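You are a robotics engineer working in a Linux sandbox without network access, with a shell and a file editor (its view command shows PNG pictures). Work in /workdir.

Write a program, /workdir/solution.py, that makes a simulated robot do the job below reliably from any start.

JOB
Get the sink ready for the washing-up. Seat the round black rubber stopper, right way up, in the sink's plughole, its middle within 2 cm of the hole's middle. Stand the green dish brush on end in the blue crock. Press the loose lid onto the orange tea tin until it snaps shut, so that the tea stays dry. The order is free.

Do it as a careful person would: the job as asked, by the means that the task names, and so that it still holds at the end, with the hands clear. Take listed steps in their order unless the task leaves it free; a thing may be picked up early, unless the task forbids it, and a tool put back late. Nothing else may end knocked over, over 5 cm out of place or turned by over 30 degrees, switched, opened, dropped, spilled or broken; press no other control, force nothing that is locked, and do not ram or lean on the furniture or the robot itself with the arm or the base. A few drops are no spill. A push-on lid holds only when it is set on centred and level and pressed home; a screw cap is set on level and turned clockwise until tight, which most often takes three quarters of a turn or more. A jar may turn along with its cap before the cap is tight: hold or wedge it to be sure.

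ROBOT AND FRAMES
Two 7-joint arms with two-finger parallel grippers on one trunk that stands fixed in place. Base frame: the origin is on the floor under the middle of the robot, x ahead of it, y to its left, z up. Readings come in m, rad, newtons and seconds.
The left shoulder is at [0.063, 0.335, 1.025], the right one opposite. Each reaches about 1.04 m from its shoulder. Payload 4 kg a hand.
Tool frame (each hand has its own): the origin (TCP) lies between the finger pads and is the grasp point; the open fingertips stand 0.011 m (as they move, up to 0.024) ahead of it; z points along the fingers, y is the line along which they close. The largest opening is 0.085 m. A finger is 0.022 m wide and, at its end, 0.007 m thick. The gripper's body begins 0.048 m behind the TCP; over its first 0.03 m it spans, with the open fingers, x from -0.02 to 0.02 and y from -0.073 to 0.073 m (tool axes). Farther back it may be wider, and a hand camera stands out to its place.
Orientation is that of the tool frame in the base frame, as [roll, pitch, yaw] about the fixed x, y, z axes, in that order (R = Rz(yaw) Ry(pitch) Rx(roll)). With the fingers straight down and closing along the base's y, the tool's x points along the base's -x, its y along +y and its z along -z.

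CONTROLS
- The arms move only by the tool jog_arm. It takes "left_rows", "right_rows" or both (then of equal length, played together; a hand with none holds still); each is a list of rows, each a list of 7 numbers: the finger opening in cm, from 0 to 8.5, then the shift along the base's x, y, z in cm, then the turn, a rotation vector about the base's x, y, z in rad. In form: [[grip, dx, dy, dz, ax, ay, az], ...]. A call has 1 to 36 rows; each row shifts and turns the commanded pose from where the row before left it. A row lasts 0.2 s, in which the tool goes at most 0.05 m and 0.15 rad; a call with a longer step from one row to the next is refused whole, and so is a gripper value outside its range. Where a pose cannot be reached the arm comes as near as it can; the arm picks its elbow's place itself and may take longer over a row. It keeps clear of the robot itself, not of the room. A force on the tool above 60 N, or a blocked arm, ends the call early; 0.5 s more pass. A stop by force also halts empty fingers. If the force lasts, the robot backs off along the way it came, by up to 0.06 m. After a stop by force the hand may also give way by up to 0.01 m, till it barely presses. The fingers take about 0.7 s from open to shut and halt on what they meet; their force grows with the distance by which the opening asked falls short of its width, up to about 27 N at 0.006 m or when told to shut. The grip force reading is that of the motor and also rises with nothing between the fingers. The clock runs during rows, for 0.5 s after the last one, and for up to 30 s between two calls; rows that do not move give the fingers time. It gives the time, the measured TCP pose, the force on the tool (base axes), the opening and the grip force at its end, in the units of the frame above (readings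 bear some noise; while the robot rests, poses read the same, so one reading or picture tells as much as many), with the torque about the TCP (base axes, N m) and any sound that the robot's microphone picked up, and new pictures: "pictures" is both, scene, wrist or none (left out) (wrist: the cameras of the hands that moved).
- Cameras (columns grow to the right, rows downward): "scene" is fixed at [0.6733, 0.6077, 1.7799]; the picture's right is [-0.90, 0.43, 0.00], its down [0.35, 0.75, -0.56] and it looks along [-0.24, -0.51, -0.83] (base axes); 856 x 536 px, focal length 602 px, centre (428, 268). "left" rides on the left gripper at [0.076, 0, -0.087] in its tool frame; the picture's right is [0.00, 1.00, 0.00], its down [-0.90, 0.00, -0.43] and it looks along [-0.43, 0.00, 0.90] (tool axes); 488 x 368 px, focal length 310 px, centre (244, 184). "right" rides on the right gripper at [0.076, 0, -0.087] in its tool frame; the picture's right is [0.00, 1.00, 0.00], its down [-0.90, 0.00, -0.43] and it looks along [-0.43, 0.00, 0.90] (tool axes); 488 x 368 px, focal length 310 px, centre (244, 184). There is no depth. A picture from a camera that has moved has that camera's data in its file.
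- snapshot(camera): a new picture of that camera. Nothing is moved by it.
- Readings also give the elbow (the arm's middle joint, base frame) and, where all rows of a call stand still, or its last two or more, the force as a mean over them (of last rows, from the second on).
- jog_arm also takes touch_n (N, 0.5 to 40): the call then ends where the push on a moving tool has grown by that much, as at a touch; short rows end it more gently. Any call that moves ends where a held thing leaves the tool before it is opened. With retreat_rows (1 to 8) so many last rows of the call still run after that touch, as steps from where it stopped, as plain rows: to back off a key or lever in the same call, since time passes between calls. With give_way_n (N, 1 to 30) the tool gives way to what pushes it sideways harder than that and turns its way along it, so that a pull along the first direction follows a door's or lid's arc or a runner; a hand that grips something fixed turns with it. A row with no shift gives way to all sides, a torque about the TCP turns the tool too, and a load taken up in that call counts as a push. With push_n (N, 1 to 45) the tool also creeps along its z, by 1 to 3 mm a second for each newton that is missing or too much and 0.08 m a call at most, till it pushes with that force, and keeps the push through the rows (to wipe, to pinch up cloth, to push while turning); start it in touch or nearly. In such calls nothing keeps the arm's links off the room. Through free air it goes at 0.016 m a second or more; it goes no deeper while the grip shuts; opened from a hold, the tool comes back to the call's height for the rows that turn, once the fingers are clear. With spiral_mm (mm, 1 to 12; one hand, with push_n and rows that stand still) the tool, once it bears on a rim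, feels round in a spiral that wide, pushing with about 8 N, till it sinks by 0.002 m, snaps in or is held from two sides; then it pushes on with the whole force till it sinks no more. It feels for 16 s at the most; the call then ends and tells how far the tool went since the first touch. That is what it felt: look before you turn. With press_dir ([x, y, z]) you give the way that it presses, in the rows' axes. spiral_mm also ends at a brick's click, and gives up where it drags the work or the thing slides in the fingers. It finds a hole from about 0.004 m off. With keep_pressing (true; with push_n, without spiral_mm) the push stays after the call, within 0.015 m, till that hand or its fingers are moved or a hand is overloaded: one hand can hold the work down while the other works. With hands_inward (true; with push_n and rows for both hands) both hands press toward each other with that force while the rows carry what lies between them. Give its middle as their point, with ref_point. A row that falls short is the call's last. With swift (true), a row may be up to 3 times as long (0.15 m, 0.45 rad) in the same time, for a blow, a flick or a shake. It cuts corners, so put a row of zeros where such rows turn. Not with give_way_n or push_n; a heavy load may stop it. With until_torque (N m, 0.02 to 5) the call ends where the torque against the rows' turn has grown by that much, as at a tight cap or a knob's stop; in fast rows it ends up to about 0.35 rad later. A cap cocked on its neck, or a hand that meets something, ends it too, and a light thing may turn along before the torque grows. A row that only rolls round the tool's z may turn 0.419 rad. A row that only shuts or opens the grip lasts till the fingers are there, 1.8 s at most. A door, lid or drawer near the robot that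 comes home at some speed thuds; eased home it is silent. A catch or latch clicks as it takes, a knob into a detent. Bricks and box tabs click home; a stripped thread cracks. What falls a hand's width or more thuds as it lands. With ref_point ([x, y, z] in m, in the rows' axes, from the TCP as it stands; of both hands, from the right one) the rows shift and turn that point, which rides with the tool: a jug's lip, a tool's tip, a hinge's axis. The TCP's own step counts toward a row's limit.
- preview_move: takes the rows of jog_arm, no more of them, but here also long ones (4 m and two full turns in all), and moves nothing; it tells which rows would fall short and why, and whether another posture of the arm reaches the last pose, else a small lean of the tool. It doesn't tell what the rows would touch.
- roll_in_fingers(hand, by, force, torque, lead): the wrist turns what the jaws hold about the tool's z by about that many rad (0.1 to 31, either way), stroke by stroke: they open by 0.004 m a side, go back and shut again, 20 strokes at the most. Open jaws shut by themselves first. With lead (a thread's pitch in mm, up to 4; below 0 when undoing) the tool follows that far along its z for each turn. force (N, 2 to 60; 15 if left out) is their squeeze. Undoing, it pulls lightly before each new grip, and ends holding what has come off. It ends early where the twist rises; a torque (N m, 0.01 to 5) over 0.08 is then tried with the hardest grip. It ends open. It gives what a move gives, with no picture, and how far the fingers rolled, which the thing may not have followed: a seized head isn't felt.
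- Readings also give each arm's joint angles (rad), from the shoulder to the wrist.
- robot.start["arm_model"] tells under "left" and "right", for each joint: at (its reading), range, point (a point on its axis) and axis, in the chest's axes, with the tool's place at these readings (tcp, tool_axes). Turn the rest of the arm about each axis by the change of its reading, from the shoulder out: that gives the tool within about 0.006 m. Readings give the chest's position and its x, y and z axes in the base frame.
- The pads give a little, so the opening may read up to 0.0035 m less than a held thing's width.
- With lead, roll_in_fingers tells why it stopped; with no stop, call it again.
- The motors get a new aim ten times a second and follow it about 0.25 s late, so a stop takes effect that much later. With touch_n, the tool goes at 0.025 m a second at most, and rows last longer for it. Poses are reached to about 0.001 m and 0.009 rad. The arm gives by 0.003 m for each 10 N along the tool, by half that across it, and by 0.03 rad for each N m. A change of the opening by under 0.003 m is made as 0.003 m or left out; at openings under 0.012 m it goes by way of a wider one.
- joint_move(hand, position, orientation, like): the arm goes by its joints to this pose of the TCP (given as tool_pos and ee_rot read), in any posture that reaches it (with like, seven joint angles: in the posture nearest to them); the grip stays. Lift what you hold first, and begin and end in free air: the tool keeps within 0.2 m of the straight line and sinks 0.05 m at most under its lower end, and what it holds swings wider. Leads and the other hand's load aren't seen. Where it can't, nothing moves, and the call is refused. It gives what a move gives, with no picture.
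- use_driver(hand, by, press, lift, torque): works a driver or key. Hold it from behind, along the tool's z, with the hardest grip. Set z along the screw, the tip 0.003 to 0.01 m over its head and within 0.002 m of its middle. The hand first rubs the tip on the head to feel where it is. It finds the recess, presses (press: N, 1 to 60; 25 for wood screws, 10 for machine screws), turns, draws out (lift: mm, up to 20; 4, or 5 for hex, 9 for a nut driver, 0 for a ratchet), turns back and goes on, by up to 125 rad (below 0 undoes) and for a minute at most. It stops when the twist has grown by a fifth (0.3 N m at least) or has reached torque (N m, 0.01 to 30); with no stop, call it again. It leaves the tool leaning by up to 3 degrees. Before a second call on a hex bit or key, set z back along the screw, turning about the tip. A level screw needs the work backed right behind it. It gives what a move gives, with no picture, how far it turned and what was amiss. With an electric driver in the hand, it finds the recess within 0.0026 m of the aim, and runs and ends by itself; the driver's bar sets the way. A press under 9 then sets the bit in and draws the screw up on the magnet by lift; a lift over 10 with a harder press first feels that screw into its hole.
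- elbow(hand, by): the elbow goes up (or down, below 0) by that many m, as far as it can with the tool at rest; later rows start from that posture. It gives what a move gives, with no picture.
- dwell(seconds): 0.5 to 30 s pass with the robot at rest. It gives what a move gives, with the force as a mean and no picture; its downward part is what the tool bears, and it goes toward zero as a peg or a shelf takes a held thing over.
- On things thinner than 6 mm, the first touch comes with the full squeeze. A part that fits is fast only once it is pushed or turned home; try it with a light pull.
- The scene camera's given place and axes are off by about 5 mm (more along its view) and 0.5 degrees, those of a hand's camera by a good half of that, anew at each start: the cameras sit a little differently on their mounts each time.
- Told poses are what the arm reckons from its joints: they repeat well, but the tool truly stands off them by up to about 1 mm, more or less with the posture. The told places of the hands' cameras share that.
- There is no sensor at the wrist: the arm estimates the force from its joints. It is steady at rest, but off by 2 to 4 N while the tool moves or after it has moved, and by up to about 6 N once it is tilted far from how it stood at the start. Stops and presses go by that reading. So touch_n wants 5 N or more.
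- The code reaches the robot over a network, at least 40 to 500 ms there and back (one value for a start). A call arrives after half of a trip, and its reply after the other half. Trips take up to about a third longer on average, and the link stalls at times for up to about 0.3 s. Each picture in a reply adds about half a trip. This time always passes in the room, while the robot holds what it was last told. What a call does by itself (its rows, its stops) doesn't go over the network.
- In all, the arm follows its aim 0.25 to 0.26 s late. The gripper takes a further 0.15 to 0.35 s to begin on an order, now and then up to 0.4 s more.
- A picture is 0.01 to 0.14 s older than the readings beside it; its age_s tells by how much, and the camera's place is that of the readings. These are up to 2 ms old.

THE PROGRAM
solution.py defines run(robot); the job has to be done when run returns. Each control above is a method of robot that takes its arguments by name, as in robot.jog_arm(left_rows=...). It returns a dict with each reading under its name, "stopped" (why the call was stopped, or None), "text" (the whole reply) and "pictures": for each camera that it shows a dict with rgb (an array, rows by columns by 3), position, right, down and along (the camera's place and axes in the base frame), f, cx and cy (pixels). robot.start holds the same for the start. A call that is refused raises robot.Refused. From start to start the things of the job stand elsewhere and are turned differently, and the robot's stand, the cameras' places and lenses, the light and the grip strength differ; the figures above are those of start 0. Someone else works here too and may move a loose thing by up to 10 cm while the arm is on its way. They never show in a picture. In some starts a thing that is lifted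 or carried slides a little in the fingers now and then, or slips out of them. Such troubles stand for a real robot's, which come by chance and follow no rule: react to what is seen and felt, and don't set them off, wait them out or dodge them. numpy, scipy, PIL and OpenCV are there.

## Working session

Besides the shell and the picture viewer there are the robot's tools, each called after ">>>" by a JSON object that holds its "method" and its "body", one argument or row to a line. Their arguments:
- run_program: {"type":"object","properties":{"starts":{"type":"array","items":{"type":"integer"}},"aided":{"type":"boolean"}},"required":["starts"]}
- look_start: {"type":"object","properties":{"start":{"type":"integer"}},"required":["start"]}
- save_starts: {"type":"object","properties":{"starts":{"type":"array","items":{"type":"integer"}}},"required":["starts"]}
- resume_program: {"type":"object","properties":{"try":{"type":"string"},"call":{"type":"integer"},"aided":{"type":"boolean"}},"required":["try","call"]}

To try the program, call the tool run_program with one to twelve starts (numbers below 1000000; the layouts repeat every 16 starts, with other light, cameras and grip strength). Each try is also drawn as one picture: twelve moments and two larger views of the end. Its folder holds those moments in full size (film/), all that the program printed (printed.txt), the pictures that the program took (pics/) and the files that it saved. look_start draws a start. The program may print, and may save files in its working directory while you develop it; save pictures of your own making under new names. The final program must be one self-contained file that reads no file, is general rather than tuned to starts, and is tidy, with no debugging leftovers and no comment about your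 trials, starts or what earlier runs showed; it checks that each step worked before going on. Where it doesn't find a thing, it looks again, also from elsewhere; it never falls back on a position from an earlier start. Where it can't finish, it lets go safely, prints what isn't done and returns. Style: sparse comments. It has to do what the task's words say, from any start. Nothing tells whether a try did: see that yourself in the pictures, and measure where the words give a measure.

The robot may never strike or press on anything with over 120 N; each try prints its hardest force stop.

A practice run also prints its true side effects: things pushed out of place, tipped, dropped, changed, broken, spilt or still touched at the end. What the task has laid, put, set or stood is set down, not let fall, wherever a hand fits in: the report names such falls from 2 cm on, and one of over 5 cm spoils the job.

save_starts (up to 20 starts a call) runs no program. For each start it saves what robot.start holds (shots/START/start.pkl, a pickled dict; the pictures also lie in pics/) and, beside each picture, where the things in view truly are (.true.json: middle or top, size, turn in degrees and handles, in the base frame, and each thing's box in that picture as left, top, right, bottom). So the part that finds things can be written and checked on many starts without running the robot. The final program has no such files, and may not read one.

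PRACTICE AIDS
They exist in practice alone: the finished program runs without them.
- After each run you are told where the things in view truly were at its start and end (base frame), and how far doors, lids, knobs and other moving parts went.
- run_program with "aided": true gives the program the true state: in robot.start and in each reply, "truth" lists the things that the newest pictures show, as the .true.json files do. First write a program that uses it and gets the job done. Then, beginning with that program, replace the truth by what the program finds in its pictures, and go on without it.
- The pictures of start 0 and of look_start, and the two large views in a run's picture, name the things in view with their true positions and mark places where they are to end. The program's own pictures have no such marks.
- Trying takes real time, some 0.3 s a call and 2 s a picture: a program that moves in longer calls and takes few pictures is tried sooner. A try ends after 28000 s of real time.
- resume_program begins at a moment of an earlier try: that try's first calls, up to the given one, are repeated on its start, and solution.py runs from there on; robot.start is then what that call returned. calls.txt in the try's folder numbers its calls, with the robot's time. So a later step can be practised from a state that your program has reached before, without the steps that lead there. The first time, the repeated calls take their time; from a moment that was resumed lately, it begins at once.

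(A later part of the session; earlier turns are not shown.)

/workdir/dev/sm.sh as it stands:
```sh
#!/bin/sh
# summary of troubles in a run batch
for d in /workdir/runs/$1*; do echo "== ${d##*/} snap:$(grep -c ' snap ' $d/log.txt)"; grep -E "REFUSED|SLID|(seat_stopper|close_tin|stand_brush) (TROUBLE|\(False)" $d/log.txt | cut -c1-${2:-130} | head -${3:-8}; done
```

>>> {"method": "run_program", "body": {
  "starts": [48,49,50,51,52,53,54,55,56,57],
  "aided": true
}}

```text
start 48: the program ran to its end; ended at 218 s after 101 calls; force stops 0; side effects: none; picture: runs/012_start48/film.png
truly, at the start (base frame, m): rubber sink stopper middle [0.47, -0.22, 0.627], turned -90.0 degrees; sink's plughole top [0.689, -0.337, 0.612], turned -90.0 degrees; dish brush middle [0.699, 0.24, 0.851], turned 76.0 degrees; utensil crock middle [0.377, 0.115, 0.912], turned -161.0 degrees; tea tin middle [0.591, 0.207, 0.888], turned 90.0 degrees; lid middle [0.53, 0.37, 0.841], turned -90.0 degrees
truly, at the end (base frame, m): rubber sink stopper middle [0.683, -0.34, 0.627], turned 16.0 degrees; sink's plughole top [0.689, -0.337, 0.612], turned -90.0 degrees; dish brush middle [0.404, 0.131, 0.94], turned -15.0 degrees; utensil crock middle [0.377, 0.115, 0.912], turned -161.0 degrees; tea tin middle [0.589, 0.205, 0.888], turned 89.0 degrees
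truly, parts that move: tap spout turns from 0 (shut) to -50 (open) degrees: 0 at the start, 0 to 0 on the way, 0 at the end; tap lever turns from 0 (shut) to 36 (open) degrees: -0 at the start, -0 to -0 on the way, -0 at the end; tap heat collar turns from 0 (shut) to 40 (open) degrees: 0 at the start, 0 to 0 on the way, 0 at the end

start 49: the program ran to its end; ended at 290 s after 134 calls; force stops 0; side effects: none; picture: runs/012_start49/film.png
truly, at the start (base frame, m): rubber sink stopper middle [0.42, -0.22, 0.627], turned -90.0 degrees; sink's plughole top [0.639, -0.337, 0.612], turned -90.0 degrees; dish brush middle [0.702, 0.18, 0.851], turned 13.0 degrees; utensil crock middle [0.619, 0.011, 0.912], turned 1.0 degrees; tea tin middle [0.619, 0.414, 0.888], turned 104.0 degrees
truly, at the end (base frame, m): rubber sink stopper middle [0.639, -0.336, 0.63], turned 47.0 degrees; sink's plughole top [0.639, -0.337, 0.612], turned -90.0 degrees; dish brush middle [0.745, 0.148, 0.851], turned 15.0 degrees; utensil crock middle [0.619, 0.011, 0.912], turned 1.0 degrees; tea tin middle [0.617, 0.41, 0.888], turned 105.0 degrees; lid middle [0.617, 0.41, 0.939], turned -75.0 degrees
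truly, parts that move: tap spout turns from 0 (shut) to -50 (open) degrees: 0 at the start, 0 to 0 on the way, 0 at the end
Trying again: it slipped out of the fingers
Trying again: the brush is not where it was
Trying again: no free way to the brush
Trying again: no free way to the brush
Trying again: no free way to the brush
Trying again: no free way to the brush
Trying again: no free way to the brush
Not done: standing the brush in the crock

start 50: the program ran to its end; ended at 276 s after 120 calls; force stops 0; side effects: none; picture: runs/012_start50/film.png
truly, at the start (base frame, m): rubber sink stopper middle [0.42, -0.17, 0.627], turned -90.0 degrees; sink's plughole top [0.639, -0.287, 0.612], turned -90.0 degrees; dish brush middle [0.857, 0.199, 0.851], turned -130.0 degrees; utensil crock middle [0.361, 0.287, 0.912], turned -100.0 degrees; tea tin middle [0.616, 0.35, 0.888], turned -74.0 degrees
truly, at the end (base frame, m): rubber sink stopper middle [0.639, -0.288, 0.627], turned -17.0 degrees; sink's plughole top [0.639, -0.287, 0.612], turned -90.0 degrees; dish brush middle [0.373, 0.262, 0.94], turned -43.0 degrees; utensil crock middle [0.361, 0.287, 0.912], turned -100.0 degrees; tea tin middle [0.614, 0.346, 0.888], turned -74.0 degrees
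truly, parts that move: tap spout turns from 0 (shut) to -50 (open) degrees: 0 at the start, 0 to 0 on the way, 0 at the end; tap lever turns from 0 (shut) to 36 (open) degrees: -0 at the start, -0 to -0 on the way, -0 at the end
Trying again: the stopper is not where it was

start 51: the program ran to its end; ended at 288 s after 127 calls; force stops 0; side effects: none; picture: runs/012_start51/film.png
truly, at the start (base frame, m): rubber sink stopper middle [0.42, -0.22, 0.627], turned -90.0 degrees; sink's plughole top [0.639, -0.337, 0.612], turned -90.0 degrees; dish brush middle [0.668, 0.142, 0.851], turned -94.0 degrees; utensil crock middle [0.491, 0.224, 0.912], turned -25.0 degrees; tea tin middle [0.352, 0.295, 0.888], turned 92.0 degrees; lid middle [0.48, 0.37, 0.841], turned -90.0 degrees
truly, at the end (base frame, m): rubber sink stopper middle [0.641, -0.338, 0.627], turned 165.0 degrees; sink's plughole top [0.639, -0.337, 0.612], turned -90.0 degrees; dish brush middle [0.516, 0.237, 0.94], turned 24.0 degrees; utensil crock middle [0.491, 0.224, 0.912], turned -25.0 degrees; tea tin middle [0.35, 0.291, 0.888], turned 93.0 degrees; lid middle [0.35, 0.291, 0.939], turned -87.0 degrees
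truly, parts that move: tap spout turns from 0 (shut) to -50 (open) degrees: 0 at the start, 0 to 0 on the way, 0 at the end; tap lever turns from 0 (shut) to 36 (open) degrees: -0 at the start, -0 to -0 on the way, -0 at the end; tap heat collar turns from 0 (shut) to 40 (open) degrees: 0 at the start, 0 to 0 on the way, 0 at the end
Trying again: the brush is not where it was

start 52: the program ran to its end; ended at 230 s after 103 calls; force stops 0; side effects: none; picture: runs/012_start52/film.png
truly, at the start (base frame, m): rubber sink stopper middle [0.42, -0.27, 0.627], turned -90.0 degrees; sink's plughole top [0.639, -0.387, 0.612], turned -90.0 degrees; dish brush middle [0.805, 0.132, 0.851], turned -136.0 degrees; utensil crock middle [0.513, -0.001, 0.912], turned 73.0 degrees; tea tin middle [0.591, 0.218, 0.888], turned -148.0 degrees; lid middle [0.48, 0.32, 0.841], turned -90.0 degrees
truly, at the end (base frame, m): rubber sink stopper middle [0.635, -0.388, 0.628], turned -165.0 degrees; sink's plughole top [0.639, -0.387, 0.612], turned -90.0 degrees; dish brush middle [0.538, -0.013, 0.94], turned -19.0 degrees; utensil crock middle [0.513, -0.001, 0.912], turned 73.0 degrees; tea tin middle [0.59, 0.213, 0.888], turned -147.0 degrees
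truly, parts that move: tap spout turns from 0 (shut) to -50 (open) degrees: 0 at the start, 0 to 0 on the way, 0 at the end; tap lever turns from 0 (shut) to 36 (open) degrees: -0 at the start, -0 to -0 on the way, -0 at the end; tap heat collar turns from 0 (shut) to 40 (open) degrees: 0 at the start, 0 to 0 on the way, 0 at the end

start 53: the program ran to its end; ended at 229 s after 99 calls; force stops 0; side effects: none; picture: runs/012_start53/film.png
truly, at the start (base frame, m): rubber sink stopper middle [0.42, -0.27, 0.627], turned -90.0 degrees; sink's plughole top [0.639, -0.387, 0.612], turned -90.0 degrees; dish brush middle [0.806, 0.125, 0.851], turned -151.0 degrees; utensil crock middle [0.352, -0.003, 0.912], turned 94.0 degrees; tea tin middle [0.424, 0.148, 0.888], turned 85.0 degrees; lid middle [0.48, 0.32, 0.841], turned -90.0 degrees
truly, at the end (base frame, m): rubber sink stopper middle [0.639, -0.392, 0.628], turned 134.0 degrees; sink's plughole top [0.639, -0.387, 0.612], turned -90.0 degrees; dish brush middle [0.339, -0.027, 0.94], turned -123.0 degrees; utensil crock middle [0.352, -0.003, 0.912], turned 94.0 degrees; tea tin middle [0.421, 0.145, 0.888], turned 85.0 degrees
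truly, parts that move: tap spout turns from 0 (shut) to -50 (open) degrees: 0 at the start, 0 to 0 on the way, 0 at the end

start 54: the program ran to its end; ended at 236 s after 102 calls; force stops 0; side effects: none; picture: runs/012_start54/film.png
truly, at the start (base frame, m): rubber sink stopper middle [0.42, -0.22, 0.627], turned -90.0 degrees; sink's plughole top [0.639, -0.337, 0.612], turned -90.0 degrees; dish brush middle [0.711, 0.132, 0.851], turned -42.0 degrees; utensil crock middle [0.333, 0.201, 0.912], turned 124.0 degrees; tea tin middle [0.621, 0.308, 0.888], turned 161.0 degrees; lid middle [0.48, 0.37, 0.841], turned -90.0 degrees
truly, at the end (base frame, m): rubber sink stopper middle [0.64, -0.339, 0.627], turned 165.0 degrees; sink's plughole top [0.639, -0.337, 0.612], turned -90.0 degrees; dish brush middle [0.346, 0.229, 0.941], turned -115.0 degrees; utensil crock middle [0.333, 0.201, 0.912], turned 124.0 degrees; tea tin middle [0.622, 0.304, 0.888], turned 162.0 degrees
truly, parts that move: tap spout turns from 0 (shut) to -50 (open) degrees: 0 at the start, 0 to 0 on the way, 0 at the end

start 55: the program ran to its end; ended at 247 s after 109 calls; force stops 0; side effects: none; picture: runs/012_start55/film.png
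truly, at the start (base frame, m): rubber sink stopper middle [0.42, -0.27, 0.627], turned -90.0 degrees; sink's plughole top [0.639, -0.387, 0.612], turned -90.0 degrees; dish brush middle [0.739, 0.231, 0.851], turned 129.0 degrees; utensil crock middle [0.425, -0.034, 0.912], turned -50.0 degrees; tea tin middle [0.642, 0.077, 0.888], turned 86.0 degrees; lid middle [0.48, 0.32, 0.841], turned -90.0 degrees
truly, at the end (base frame, m): rubber sink stopper middle [0.644, -0.386, 0.627], turned 135.0 degrees; sink's plughole top [0.639, -0.387, 0.612], turned -90.0 degrees; dish brush middle [0.453, -0.034, 0.94], turned -9.0 degrees; utensil crock middle [0.425, -0.034, 0.912], turned -50.0 degrees; tea tin middle [0.646, 0.079, 0.888], turned 86.0 degrees
truly, parts that move: tap spout turns from 0 (shut) to -50 (open) degrees: 0 at the start, 0 to 0 on the way, 0 at the end

start 56: the program ran to its end; ended at 808 s after 476 calls; force stops 0; side effects: none; picture: runs/012_start56/film.png
truly, at the start (base frame, m): rubber sink stopper middle [0.42, -0.27, 0.627], turned -90.0 degrees; sink's plughole top [0.639, -0.387, 0.612], turned -90.0 degrees; dish brush middle [0.795, 0.223, 0.851], turned -39.0 degrees; utensil crock middle [0.367, 0.005, 0.912], turned -93.0 degrees; tea tin middle [0.35, 0.131, 0.888], turned 96.0 degrees; lid middle [0.48, 0.32, 0.841], turned -90.0 degrees
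truly, at the end (base frame, m): rubber sink stopper middle [0.64, -0.393, 0.627], turned 21.0 degrees; sink's plughole top [0.639, -0.387, 0.612], turned -90.0 degrees; dish brush middle [0.687, 0.242, 0.844], turned -69.0 degrees; utensil crock middle [0.367, 0.005, 0.912], turned -93.0 degrees; tea tin middle [0.348, 0.134, 0.888], turned 96.0 degrees
truly, parts that move: tap spout turns from 0 (shut) to -50 (open) degrees: 0 at the start, 0 to 0 on the way, 0 at the end; tap lever turns from 0 (shut) to 36 (open) degrees: -0 at the start, -0 to -0 on the way, -0 at the end; tap heat collar turns from 0 (shut) to 40 (open) degrees: 0 at the start, 0 to 0 on the way, 0 at the end
Trying again: the stopper is not where it was
Trying again: it slipped out of the fingers
Trying again: not found: brush
Trying again: the brush is not where it was
Trying again: not found: brush
Trying again: not found: brush
Trying again: not found: brush
Trying again: not found: brush
Not done: standing the brush in the crock

start 57: the program ran to its end; ended at 334 s after 129 calls; force stops 0; side effects: none; picture: runs/012_start57/film.png
truly, at the start (base frame, m): rubber sink stopper middle [0.42, -0.22, 0.627], turned -90.0 degrees; sink's plughole top [0.639, -0.337, 0.612], turned -90.0 degrees; dish brush middle [0.688, 0.318, 0.851], turned 166.0 degrees; utensil crock middle [0.502, 0.142, 0.912], turned 48.0 degrees; tea tin middle [0.327, 0.313, 0.888], turned 46.0 degrees; lid middle [0.48, 0.37, 0.841], turned -90.0 degrees; tap spout middle [0.783, -0.32, 1.132], turned to 0.0 degrees (shut 0.0, open -50.0)
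truly, at the end (base frame, m): rubber sink stopper middle [0.641, -0.338, 0.628], turned 135.0 degrees; sink's plughole top [0.639, -0.337, 0.612], turned -90.0 degrees; dish brush middle [0.53, 0.139, 0.94], turned -9.0 degrees; utensil crock middle [0.502, 0.142, 0.912], turned 48.0 degrees; tea tin middle [0.322, 0.312, 0.888], turned 46.0 degrees; lid middle [0.322, 0.312, 0.939], turned -134.0 degrees
truly, parts that move: tap spout turns from 0 (shut) to -50 (open) degrees: 0 at the start, 0 to 0 on the way, 0 at the end; tap lever turns from 0 (shut) to 36 (open) degrees: -0 at the start, -0 to -0 on the way, -0 at the end
Trying again: it slipped out of the fingers
```

```bash
cd /workdir; dev/sm.sh 012
```

```text
== 012_start48 snap:1
== 012_start49 snap:1
[90] stand_brush TROUBLE it slipped out of the fingers
[105] stand_brush TROUBLE the brush is not where it was
[114] stand_brush TROUBLE no free way to the brush
[119] stand_brush TROUBLE no free way to the brush
[124] stand_brush TROUBLE no free way to the brush
[129] stand_brush TROUBLE no free way to the brush
[134] stand_brush TROUBLE no free way to the brush
== 012_start50 snap:1
[15] seat_stopper TROUBLE the stopper is not where it was
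== 012_start51 snap:1
[89] stand_brush TROUBLE the brush is not where it was
== 012_start52 snap:1
[84] REFUSED right [0.46, 0.96, -0.1, 0.38, -0.06, 1.27, 0.28] [0.36, 0.68, -0.11, 0.74, -0.35, 1.33, -0.8] [0.642, 0.05, 1.14] ot
== 012_start53 snap:1
[46] SLID lid [1.0, -1.0, 8.0] tilt 1 z 1.035 after 5.7
[88] SLID brush [-4.0, -1.0, -5.0] tilt 77 z 0.952 after 28.5
== 012_start54 snap:1
== 012_start55 snap:1
[53] SLID lid [0.0, -2.0, 6.0] tilt 0 z 1.038 after 13.8
== 012_start56 snap:1
[11] seat_stopper TROUBLE the stopper is not where it was
[57] SLID lid [0.0, 1.0, 5.0] tilt 0 z 1.04 after 5.4
[93] SLID brush [-168.0, 53.0, 123.0] tilt 170 z 0.844 after 2.8
[93] stand_brush TROUBLE it slipped out of the fingers
[159] stand_brush TROUBLE not found: brush
[198] stand_brush TROUBLE the brush is not where it was
[271] stand_brush TROUBLE not found: brush
[337] stand_brush TROUBLE not found: brush
== 012_start57 snap:1
[89] SLID brush [-30.0, -1.0, 48.0] tilt 0 z 0.851 after 1.6
[89] stand_brush TROUBLE it slipped out of the fingers
```

```bash
cd /workdir; wc -l dev/p*.py; cat dev/p0_head.py dev/p1_vision.py
```

```text
   73 dev/p0_head.py
  302 dev/p1_vision.py
  152 dev/p2_plan.py
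  246 dev/p3_robot.py
  449 dev/p4_job.py
   97 dev/p5_debug.py
 1319 total
"""Get the sink ready: stopper in the plughole, lid on the tea tin, brush in the crock."""
from collections import namedtuple
from contextlib import suppress
from itertools import chain, product

import cv2
import numpy as np
from scipy.ndimage import map_coordinates
from scipy.optimize import least_squares
from scipy.spatial.transform import Rotation as Rot

X, Y, Z = np.eye(3)
COUNTER, BASIN = 0.832, 0.611
CAMERA = np.array([0.076, 0, -0.087])
SIGHT = np.array([-0.28, 0, 0.96])
OPEN = 0.085
HANDS = ('left', 'right')
OTHER = {'left': 'right', 'right': 'left'}
# Between two places the whole arm and its load stay this high above the counter.
HEADROOM = 0.175

Shape = namedtuple('Shape', 'half corner top')
SHAPES = {
    'plughole': Shape(0.033, 0.033, 0.001),
    'stopper': Shape(0.0425, 0.0425, 0.003),
    'lid': Shape(0.0385, 0.016, 0.0165),
    'tin': Shape(0.036, 0.015, 0.113),
    'crock': Shape(0.057, 0.057, 0.160),
}
# pos is the middle of the thing's foot; a brush's yaw points to its head.
Thing = namedtuple('Thing', 'pos yaw score')


class Trouble(Exception):
    """A step did not go as planned."""


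class Refusal(Trouble):
    """The robot would not make a move."""


def turn(axis, angle):
    return Rot.from_rotvec(np.multiply(axis, angle)).as_matrix()


def heading(yaw):
    return np.array([np.cos(yaw), np.sin(yaw), 0.0])


def unit(v):
    return v / np.maximum(np.linalg.norm(v, axis=-1, keepdims=True), 1e-9)


def gap(a, b):
    return float(np.linalg.norm(np.subtract(a, b)[:2]))


def downward(yaw):
    """Tool frame with the fingers straight down and the camera on the side of yaw."""
    return turn(Z, yaw) @ np.diag([1.0, -1.0, -1.0])


def aligned(a, b):
    """The least rotation that takes direction a to direction b."""
    return Rot.align_vectors([b], [a])[0].as_matrix()


def brush_spine(brush, along):
    """Points in the middle of a lying brush's handle, so far from its centre toward the head."""
    rise = np.interp(along, [-0.11, -0.0575, 0.04, 0.11], [0.006, 0.013, 0.030, 0.032])
    return brush.pos + np.multiply.outer(along, heading(brush.yaw)) + np.multiply.outer(rise, Z)


# ---------------------------------------------------------------- vision

def outline(shape, count=80):
    """Points and counter-clockwise tangents of a rounded square about the origin."""
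    a = (np.arange(count) + 0.5) * 2 * np.pi / count
    far = np.stack([np.cos(a), np.sin(a), 0 * a], 1)
    flat = shape.half - shape.corner
    points = far * shape.half
    for _ in range(8):
        core = np.clip(points, -flat, flat)
        normals = unit(points - core)
        points = points + far * (shape.corner - np.linalg.norm(points - core, axis=1))[:, None]
    return points, np.cross(Z, normals)


class View:
    """A picture with its camera's pose, its colour cues and the pixels that nothing hides."""

    def __init__(self, picture, shift=0.0):
        self.eye = np.array(picture['position']) + shift
        self.axes = np.array([picture[k] for k in ('right', 'down', 'along')])
        self.f = picture['f']
        self.centre = np.array([picture['cx'], picture['cy']]) - 0.5
        rgb = cv2.GaussianBlur(np.asarray(picture['rgb'], np.float32), (0, 0), 0.7)
        r, g, b = cv2.split(rgb)
        self.log = np.log(rgb + 15)
        self.light = self.log.mean(2)
        self.orange = np.minimum((r - g) / (r + 12), 0.7 * (r - b) / (r + 12))
        self.green = (g - np.maximum(r, b)) / (g + 40)
        self.blue = (b - np.maximum(r, g)) / (b + 20)
        self.rubber = 2.5 * (b - r) / (b + r + 15) - self.light
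        self.free = np.ones(r.shape, np.float32)

    def hide(self, balls):
        for *middle, radius in balls:
            depth = (middle - self.eye) @ self.axes[2]
            if depth > radius + 0.01:
                u, v = np.clip(self.project(middle), -5000, 5000)
                cv2.circle(self.free, (int(u), int(v)), int(1.1 * self.f * radius / depth) + 2, 0, -1)
        return self

    def project(self, points):
        local = (points - self.eye) @ self.axes.T
        return self.centre + self.f * local[..., :2] / np.maximum(local[..., 2:], 1e-3)

    def meet(self, pixels, point, normal):
        """Where the rays of these pixels meet a plane."""
        rays = (pixels - self.centre) / self.f @ self.axes[:2] + self.axes[2]
        return self.eye + rays * ((point - self.eye) @ normal / (rays @ normal))[..., None]

    def sample(self, image, pixels, mode='constant'):
        return map_coordinates(image, [pixels[..., 1], pixels[..., 0]], order=1, mode=mode)

    def sees(self, points):
        return self.sample(self.free, self.project(points)) > 0.99

    def warp(self, image, grid, border=cv2.BORDER_REPLICATE):
        return cv2.remap(image, self.project(grid).astype(np.float32), None, cv2.INTER_LINEAR, borderMode=border)


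def fit_edges(view, model, start, spread, image, signed=True, least=0.03):
    """Fit model(parameters) -> (points, tangents) to the edges of image, within spread of start.

    With signed, the image has to fall from the left of a tangent to its right.
    Gives the parameters and, for each point, whether it is in view and whether it lies on an edge.
    """
    start, spread = np.array(start, float), np.array(spread, float)

    def profiles(params, offsets):
        points, tangents = model(params)
        pixels = view.project(points)
        along = unit(view.project(points + 1e-4 * tangents) - pixels)
        normals = np.stack([-along[:, 1], along[:, 0]], 1)
        probes = pixels[:, None] + normals[:, None] * offsets[:, None]
        fall = (view.sample(image, probes - normals[:, None], 'nearest')
                - view.sample(image, probes + normals[:, None], 'nearest'))
        return pixels, normals, fall if signed else np.abs(fall), view.sees(points)

    pixels, normals, fall, seen = profiles(start, np.arange(-60, 61.0))
    slopes = np.array([((view.project(model(start + 0.1 * d)[0]) - pixels) * normals).sum(1) * 10
                       for d in np.diag(spread)])
    tries = np.random.default_rng(0).uniform(-1, 1, (12000, len(start)))
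    cells = np.clip(np.round(tries @ slopes).astype(int) + 60, 0, 120)
    votes = np.tanh(np.maximum(fall, 0) / (4 * least))[np.arange(len(seen)), cells] @ seen
    params = start + spread * tries[votes.argmax()]
    for width in (4, 3, 2):
        offsets = np.arange(-width, width + 0.01, 0.25)
        pixels, normals, fall, seen = profiles(params, offsets)
        best = (fall * np.exp(-0.2 * (offsets / width) ** 2)).argmax(1)
        edge = seen & (fall[np.arange(len(best)), best] > least) & (np.abs(offsets[best]) < width)
        goals = pixels + normals * offsets[best, None]

        def miss(p):
            return ((view.project(model(p)[0]) - goals) * normals).sum(1)

        params = least_squares(lambda p: np.r_[miss(p)[edge], (p - start) / spread], params,
                               loss='soft_l1', f_scale=0.5, x_scale=spread).x
    return params, seen, edge & (np.abs(miss(params)) < 1.5)


# Edges of the open finger pad on the +y side, in the tool frame.
PAD_EDGES = np.array([
    [(0.0113, 0.044, -0.023), (0.0113, 0.044, 0.003)],
    [(0.0113, 0.0492, -0.006), (0.0113, 0.0492, -0.023)],
    [(-0.0107, 0.0428, 0.003), (-0.0107, 0.0428, -0.023)],
    [(0.0063, 0.0427, 0.0103), (-0.0057, 0.0427, 0.0103)],
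    [(0.0113, 0.0482, -0.027), (0.0113, 0.0447, -0.027)],
])


def camera_errors(view, p, R):
    """How far a hand camera sits from its told place (tool axes), if the open fingers show it clearly."""
    edges = np.concatenate([PAD_EDGES, PAD_EDGES[:, ::-1] * [1, -1, 1]])
    points = np.concatenate([np.linspace(a, b, 10) for a, b in edges])
    tangents = np.repeat(unit(edges[:, 0] - edges[:, 1]), 10, 0)
    fits = [fit_edges(view, lambda e: (p + (points - e) @ R.T, tangents @ R.T),
                      [0, 0, z], [0.009, 0.009, 0.006], view.light, least=0.05) for z in (-0.009, 0, 0.009)]
    error, _, on = max(fits, key=lambda fit: fit[2].sum())
    return [error] if on.mean() > 0.8 else []


def ground_grid(low, high, z, step):
    xs, ys = (np.arange(low[i], high[i], step) for i in (0, 1))
    return np.stack(np.broadcast_arrays(xs[None], ys[:, None], z), -1)


def correlate(image, points, weights, step):
    """At each cell, the weighted mean of image over points (relative to the cell)."""
    cells = np.round(points[:, :2] / step).astype(int)
    size = np.abs(cells).max()
    kernel = np.zeros((2 * size + 1,) * 2, np.float32)
    np.add.at(kernel, (cells[:, 1] + size, cells[:, 0] + size), np.divide(weights, len(points)))
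    return cv2.filter2D(image, -1, kernel, borderType=cv2.BORDER_CONSTANT)


def ramp(value, low, high):
    return np.clip((value - low) / (high - low), 0, 1)


def match_outline(view, name, floor, low, high, step=0.002):
    """The best places for a thing in a top view of the region, by its outline and its colour."""
    shape = SHAPES[name]
    grid = ground_grid(np.subtract(low, 0.07), np.add(high, 0.07), floor + shape.top, step)
    free = cv2.erode((view.warp(view.free, grid, cv2.BORDER_CONSTANT) > 0.99).astype(np.float32), None)
    flat = view.warp(view.log, grid)
    gx, gy = (cv2.Sobel(flat, -1, *d, scale=0.25) for d in ((1, 0), (0, 1)))
    cos2, sin2, power = (cv2.GaussianBlur(t.mean(2), (0, 0), 0.9)
                         for t in (gx * gx - gy * gy, 2 * gx * gy, gx * gx + gy * gy))
    cos2, sin2 = (t * free / (power + 0.06 ** 2) for t in (cos2, sin2))
    points, tangents = outline(shape)
    inner = np.concatenate([points * k for k in (0.3, 0.55, 0.8)])

    def mean(image, where):
        return correlate(image * free, where, 1, step) / (correlate(free, where, 1, step) + 1e-3)

    if name in ('lid', 'tin'):
        orange = ramp(view.warp(view.orange, grid), 0.2, 0.35)
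        inside = mean(orange, inner)
        rim = np.maximum(inside, mean(orange, points * 0.92))
        cue = ramp(rim - mean(orange, points * 1.45), -0.1, 0.5) if name == 'lid' else ramp(inside, 0.7, 0.35)
    elif name == 'crock':
        blue = ramp(view.warp(view.blue, grid), 0.05, 0.2)
        around = np.concatenate([points * k for k in (1.03, 1.1, 1.2)])
        cue = ramp(mean(blue, around) - mean(blue, inner), -0.1, 0.1)
    elif name == 'stopper':
        rubber = view.warp(view.rubber, grid)
        cue = ramp(mean(rubber, inner) - mean(rubber, points * 1.25), 0.1, 0.6)
    else:
        busy = np.sqrt(power)
        cue = (mean(busy, inner) - mean(busy, points * 1.5)) / (mean(busy, inner) + 0.03)
    yaws = np.arange(18) * np.pi / 36 if shape.corner < shape.half else [0.0]
    scores = []
    for yaw in yaws:
        at = points @ turn(Z, yaw).T
        twice = 2 * (np.arctan2(tangents[:, 1], tangents[:, 0]) + yaw)
        edge = -correlate(cos2, at, np.cos(twice), step) - correlate(sin2, at, np.sin(twice), step)
        scores.append(edge / np.maximum(correlate(free, at, 1, step), 0.75))
    score = np.max(scores, 0) * cue
    if name == 'plughole':
        score = 0.9 * cue * (correlate(free, points * 1.5, 1, step) > 0.9) + 0.3 * np.max(scores, 0)
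    score[np.any((grid[..., :2] < low) | (grid[..., :2] > high), -1)] = 0
    cell = np.unravel_index(score.argmax(), score.shape)
    return Thing(grid[cell] - shape.top * Z, yaws[np.argmax(scores, 0)[cell]], float(score[cell]))


def fit_outline(view, name, thing):
    """Refine a thing's place on the edges of its top."""
    shape = SHAPES[name]
    points, tangents = outline(shape)
    if name == 'lid':
        # The sides that face the camera show the skirt and its mirror image.
        R = turn(Z, thing.yaw)
        facing = ((view.eye - thing.pos - points @ R.T) * (np.cross(tangents, Z) @ R.T)).sum(1) > 0.008
        points, tangents = points[~facing], tangents[~facing]

    def model(p):
        R = turn(Z, p[2])
        return p[3] * points @ R.T + [p[0], p[1], thing.pos[2] + shape.top], tangents @ R.T

    image = {'lid': view.orange, 'stopper': view.rubber}.get(name, view.light)
    params, seen, on = fit_edges(view, model, [*thing.pos[:2], thing.yaw, 1], [0.004, 0.004, 0.07, 0.03], image,
                                 signed=name in ('lid', 'stopper'))
    if on.sum() < 0.5 * seen.sum():
        return thing
    return Thing(np.array([*params[:2], thing.pos[2]]), params[2], thing.score)


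def green_blobs(view):
    """Pixels of each green patch, largest first, without the dark mirror images."""
    green = (view.green > 0.12) & (view.free > 0)
    if green.sum() < 60:
        return []
    brightest = cv2.dilate(np.where(green, view.log[..., 1], 0), np.ones((31, 31), np.uint8))
    green &= view.log[..., 1] > np.minimum(brightest - 0.55, np.percentile(view.log[..., 1][green], 80) - 0.4)
    green = cv2.morphologyEx(green.astype(np.uint8), cv2.MORPH_OPEN, np.ones((2, 2), np.uint8))
    count, labels, stats, _ = cv2.connectedComponentsWithStats(cv2.dilate(green, np.ones((5, 5), np.uint8)))
    order = 1 + np.argsort(-stats[1:, cv2.CC_STAT_AREA])
    blobs = [np.argwhere((labels == i) & (green > 0))[:, ::-1].astype(float) for i in order[:5]]
    return [b for b in blobs if len(b) > 60]


def match_brush(view, floor, low, high):
    """The brush lying in the region; its score is low unless the whole length shows."""
    best = Thing(np.zeros(3), 0.0, 0.0)
    for pixels in green_blobs(view):
        points = view.meet(pixels, (floor + 0.022) * Z, Z)
        for _ in range(2):
            middle = points.mean(0)
            axis = np.linalg.eigh(np.cov(points[:, :2].T))[1][:, 1]
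            axis = np.array([*axis, 0])
            along, across = (points - middle) @ axis, (points - middle) @ np.cross(Z, axis)
            tail, head = np.percentile(along, [0.2, 99.8])
            widths = [np.ptp(across[np.abs(along - end) < 0.03]) for end in (tail, head)]
            flip = 1 if widths[1] > widths[0] else -1
            centre = middle + axis * (head + tail) / 2
            brush = Thing(np.array([*centre[:2], floor]), np.arctan2(*(flip * axis)[1::-1]), 0.0)
            tops = brush_spine(brush, (points - centre) @ axis * flip) + 0.003 * Z
            points = view.meet(pixels, tops, Z)
        whole = ramp(abs(head - tail - 0.21), 0.04, 0.015) * ramp(max(widths) / min(widths), 1.0, 1.2)
        score = 0.45 * ramp(head - tail, 0.01, 0.04) + 0.55 * whole * view.sees(brush_spine(brush, [-0.115, 0.115])).all()
        if score > best.score and np.all((centre[:2] > low) & (centre[:2] < high)):
            best = brush._replace(score=float(score))
    return best


def match(view, name, floor, low, high):
    if name == 'brush':
        return match_brush(view, floor, low, high)
    thing = match_outline(view, name, floor, low, high)
    return fit_outline(view, name, thing) if name != 'plughole' and thing.score > 0.4 else thing


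def brush_in_place(view, brush):
    """Whether the part of the brush that is in view lies where it was found."""
    along = np.arange(-0.14, 0.141, 0.005)
    points = brush_spine(brush, along)
    green = view.sample(cv2.dilate(view.green, np.ones((5, 5), np.uint8)), view.project(points)) > 0.1
    seen = view.sees(points)
    body, beyond = green[seen & (np.abs(along) < 0.092)], green[seen & (np.abs(along) > 0.125)]
    return len(body) > 3 and body.mean() > 0.8 and beyond.sum() < 3


def brush_in_crock(view, crock):
    """Whether green shows within the crock's mouth."""
    mouth = crock.pos + SHAPES['crock'].top * Z
    return any(np.sum(np.linalg.norm(view.meet(pixels, mouth, Z) - mouth, axis=1) < 0.05) > 25
               for pixels in green_blobs(view))


def held_lid(view, p, R, guess):
    """The held lid's (x, z, pitch) in the tool frame, z being that of its lower edge; the guess if unclear."""
    points, tangents = outline(SHAPES['lid'])
    near = np.cross(tangents, Z)[:, 0] > 0.6
    points = points + np.where(near, 0, SHAPES['lid'].top)[:, None] * Z

    def model(params):
        frame = R @ turn(Y, params[2]) @ downward(0)
        return p + R @ [params[0], 0, params[1]] + points @ frame.T, tangents @ frame.T

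    params, seen, on = fit_edges(view, model, guess, [0.008, 0.008, 0.15], view.orange)
    if abs(params[2] - guess[2]) < 0.06:
        params[2] = guess[2]
    return params if on.mean() > 0.6 else guess


def held_brush(view, p, R):
    """Tool-frame tip and direction of the held brush's long end; None if unclear."""
    blobs = [(view.meet(pixels, p, R[:, 1]) - p) @ R for pixels in green_blobs(view)]
    blobs = [b for b in blobs if np.linalg.norm(b, axis=1).min() < 0.09 and np.linalg.norm(b, axis=1).max() < 0.25]
    if not blobs:
        return None
    points = np.concatenate(blobs)
    line = np.linalg.eigh(np.cov(points.T))[1][:, 2]
    line = line * np.sign(points.mean(0) @ line)
    length = np.percentile(points @ line, 99.7)
    tip = points[points @ line > length - 0.03].mean(0)
    tip = tip + line * (length - tip @ line)
    if length < 0.1 or not view.sees(p + [tip + 0.012 * line] @ R.T).all():
        return None
    return tip, line
```

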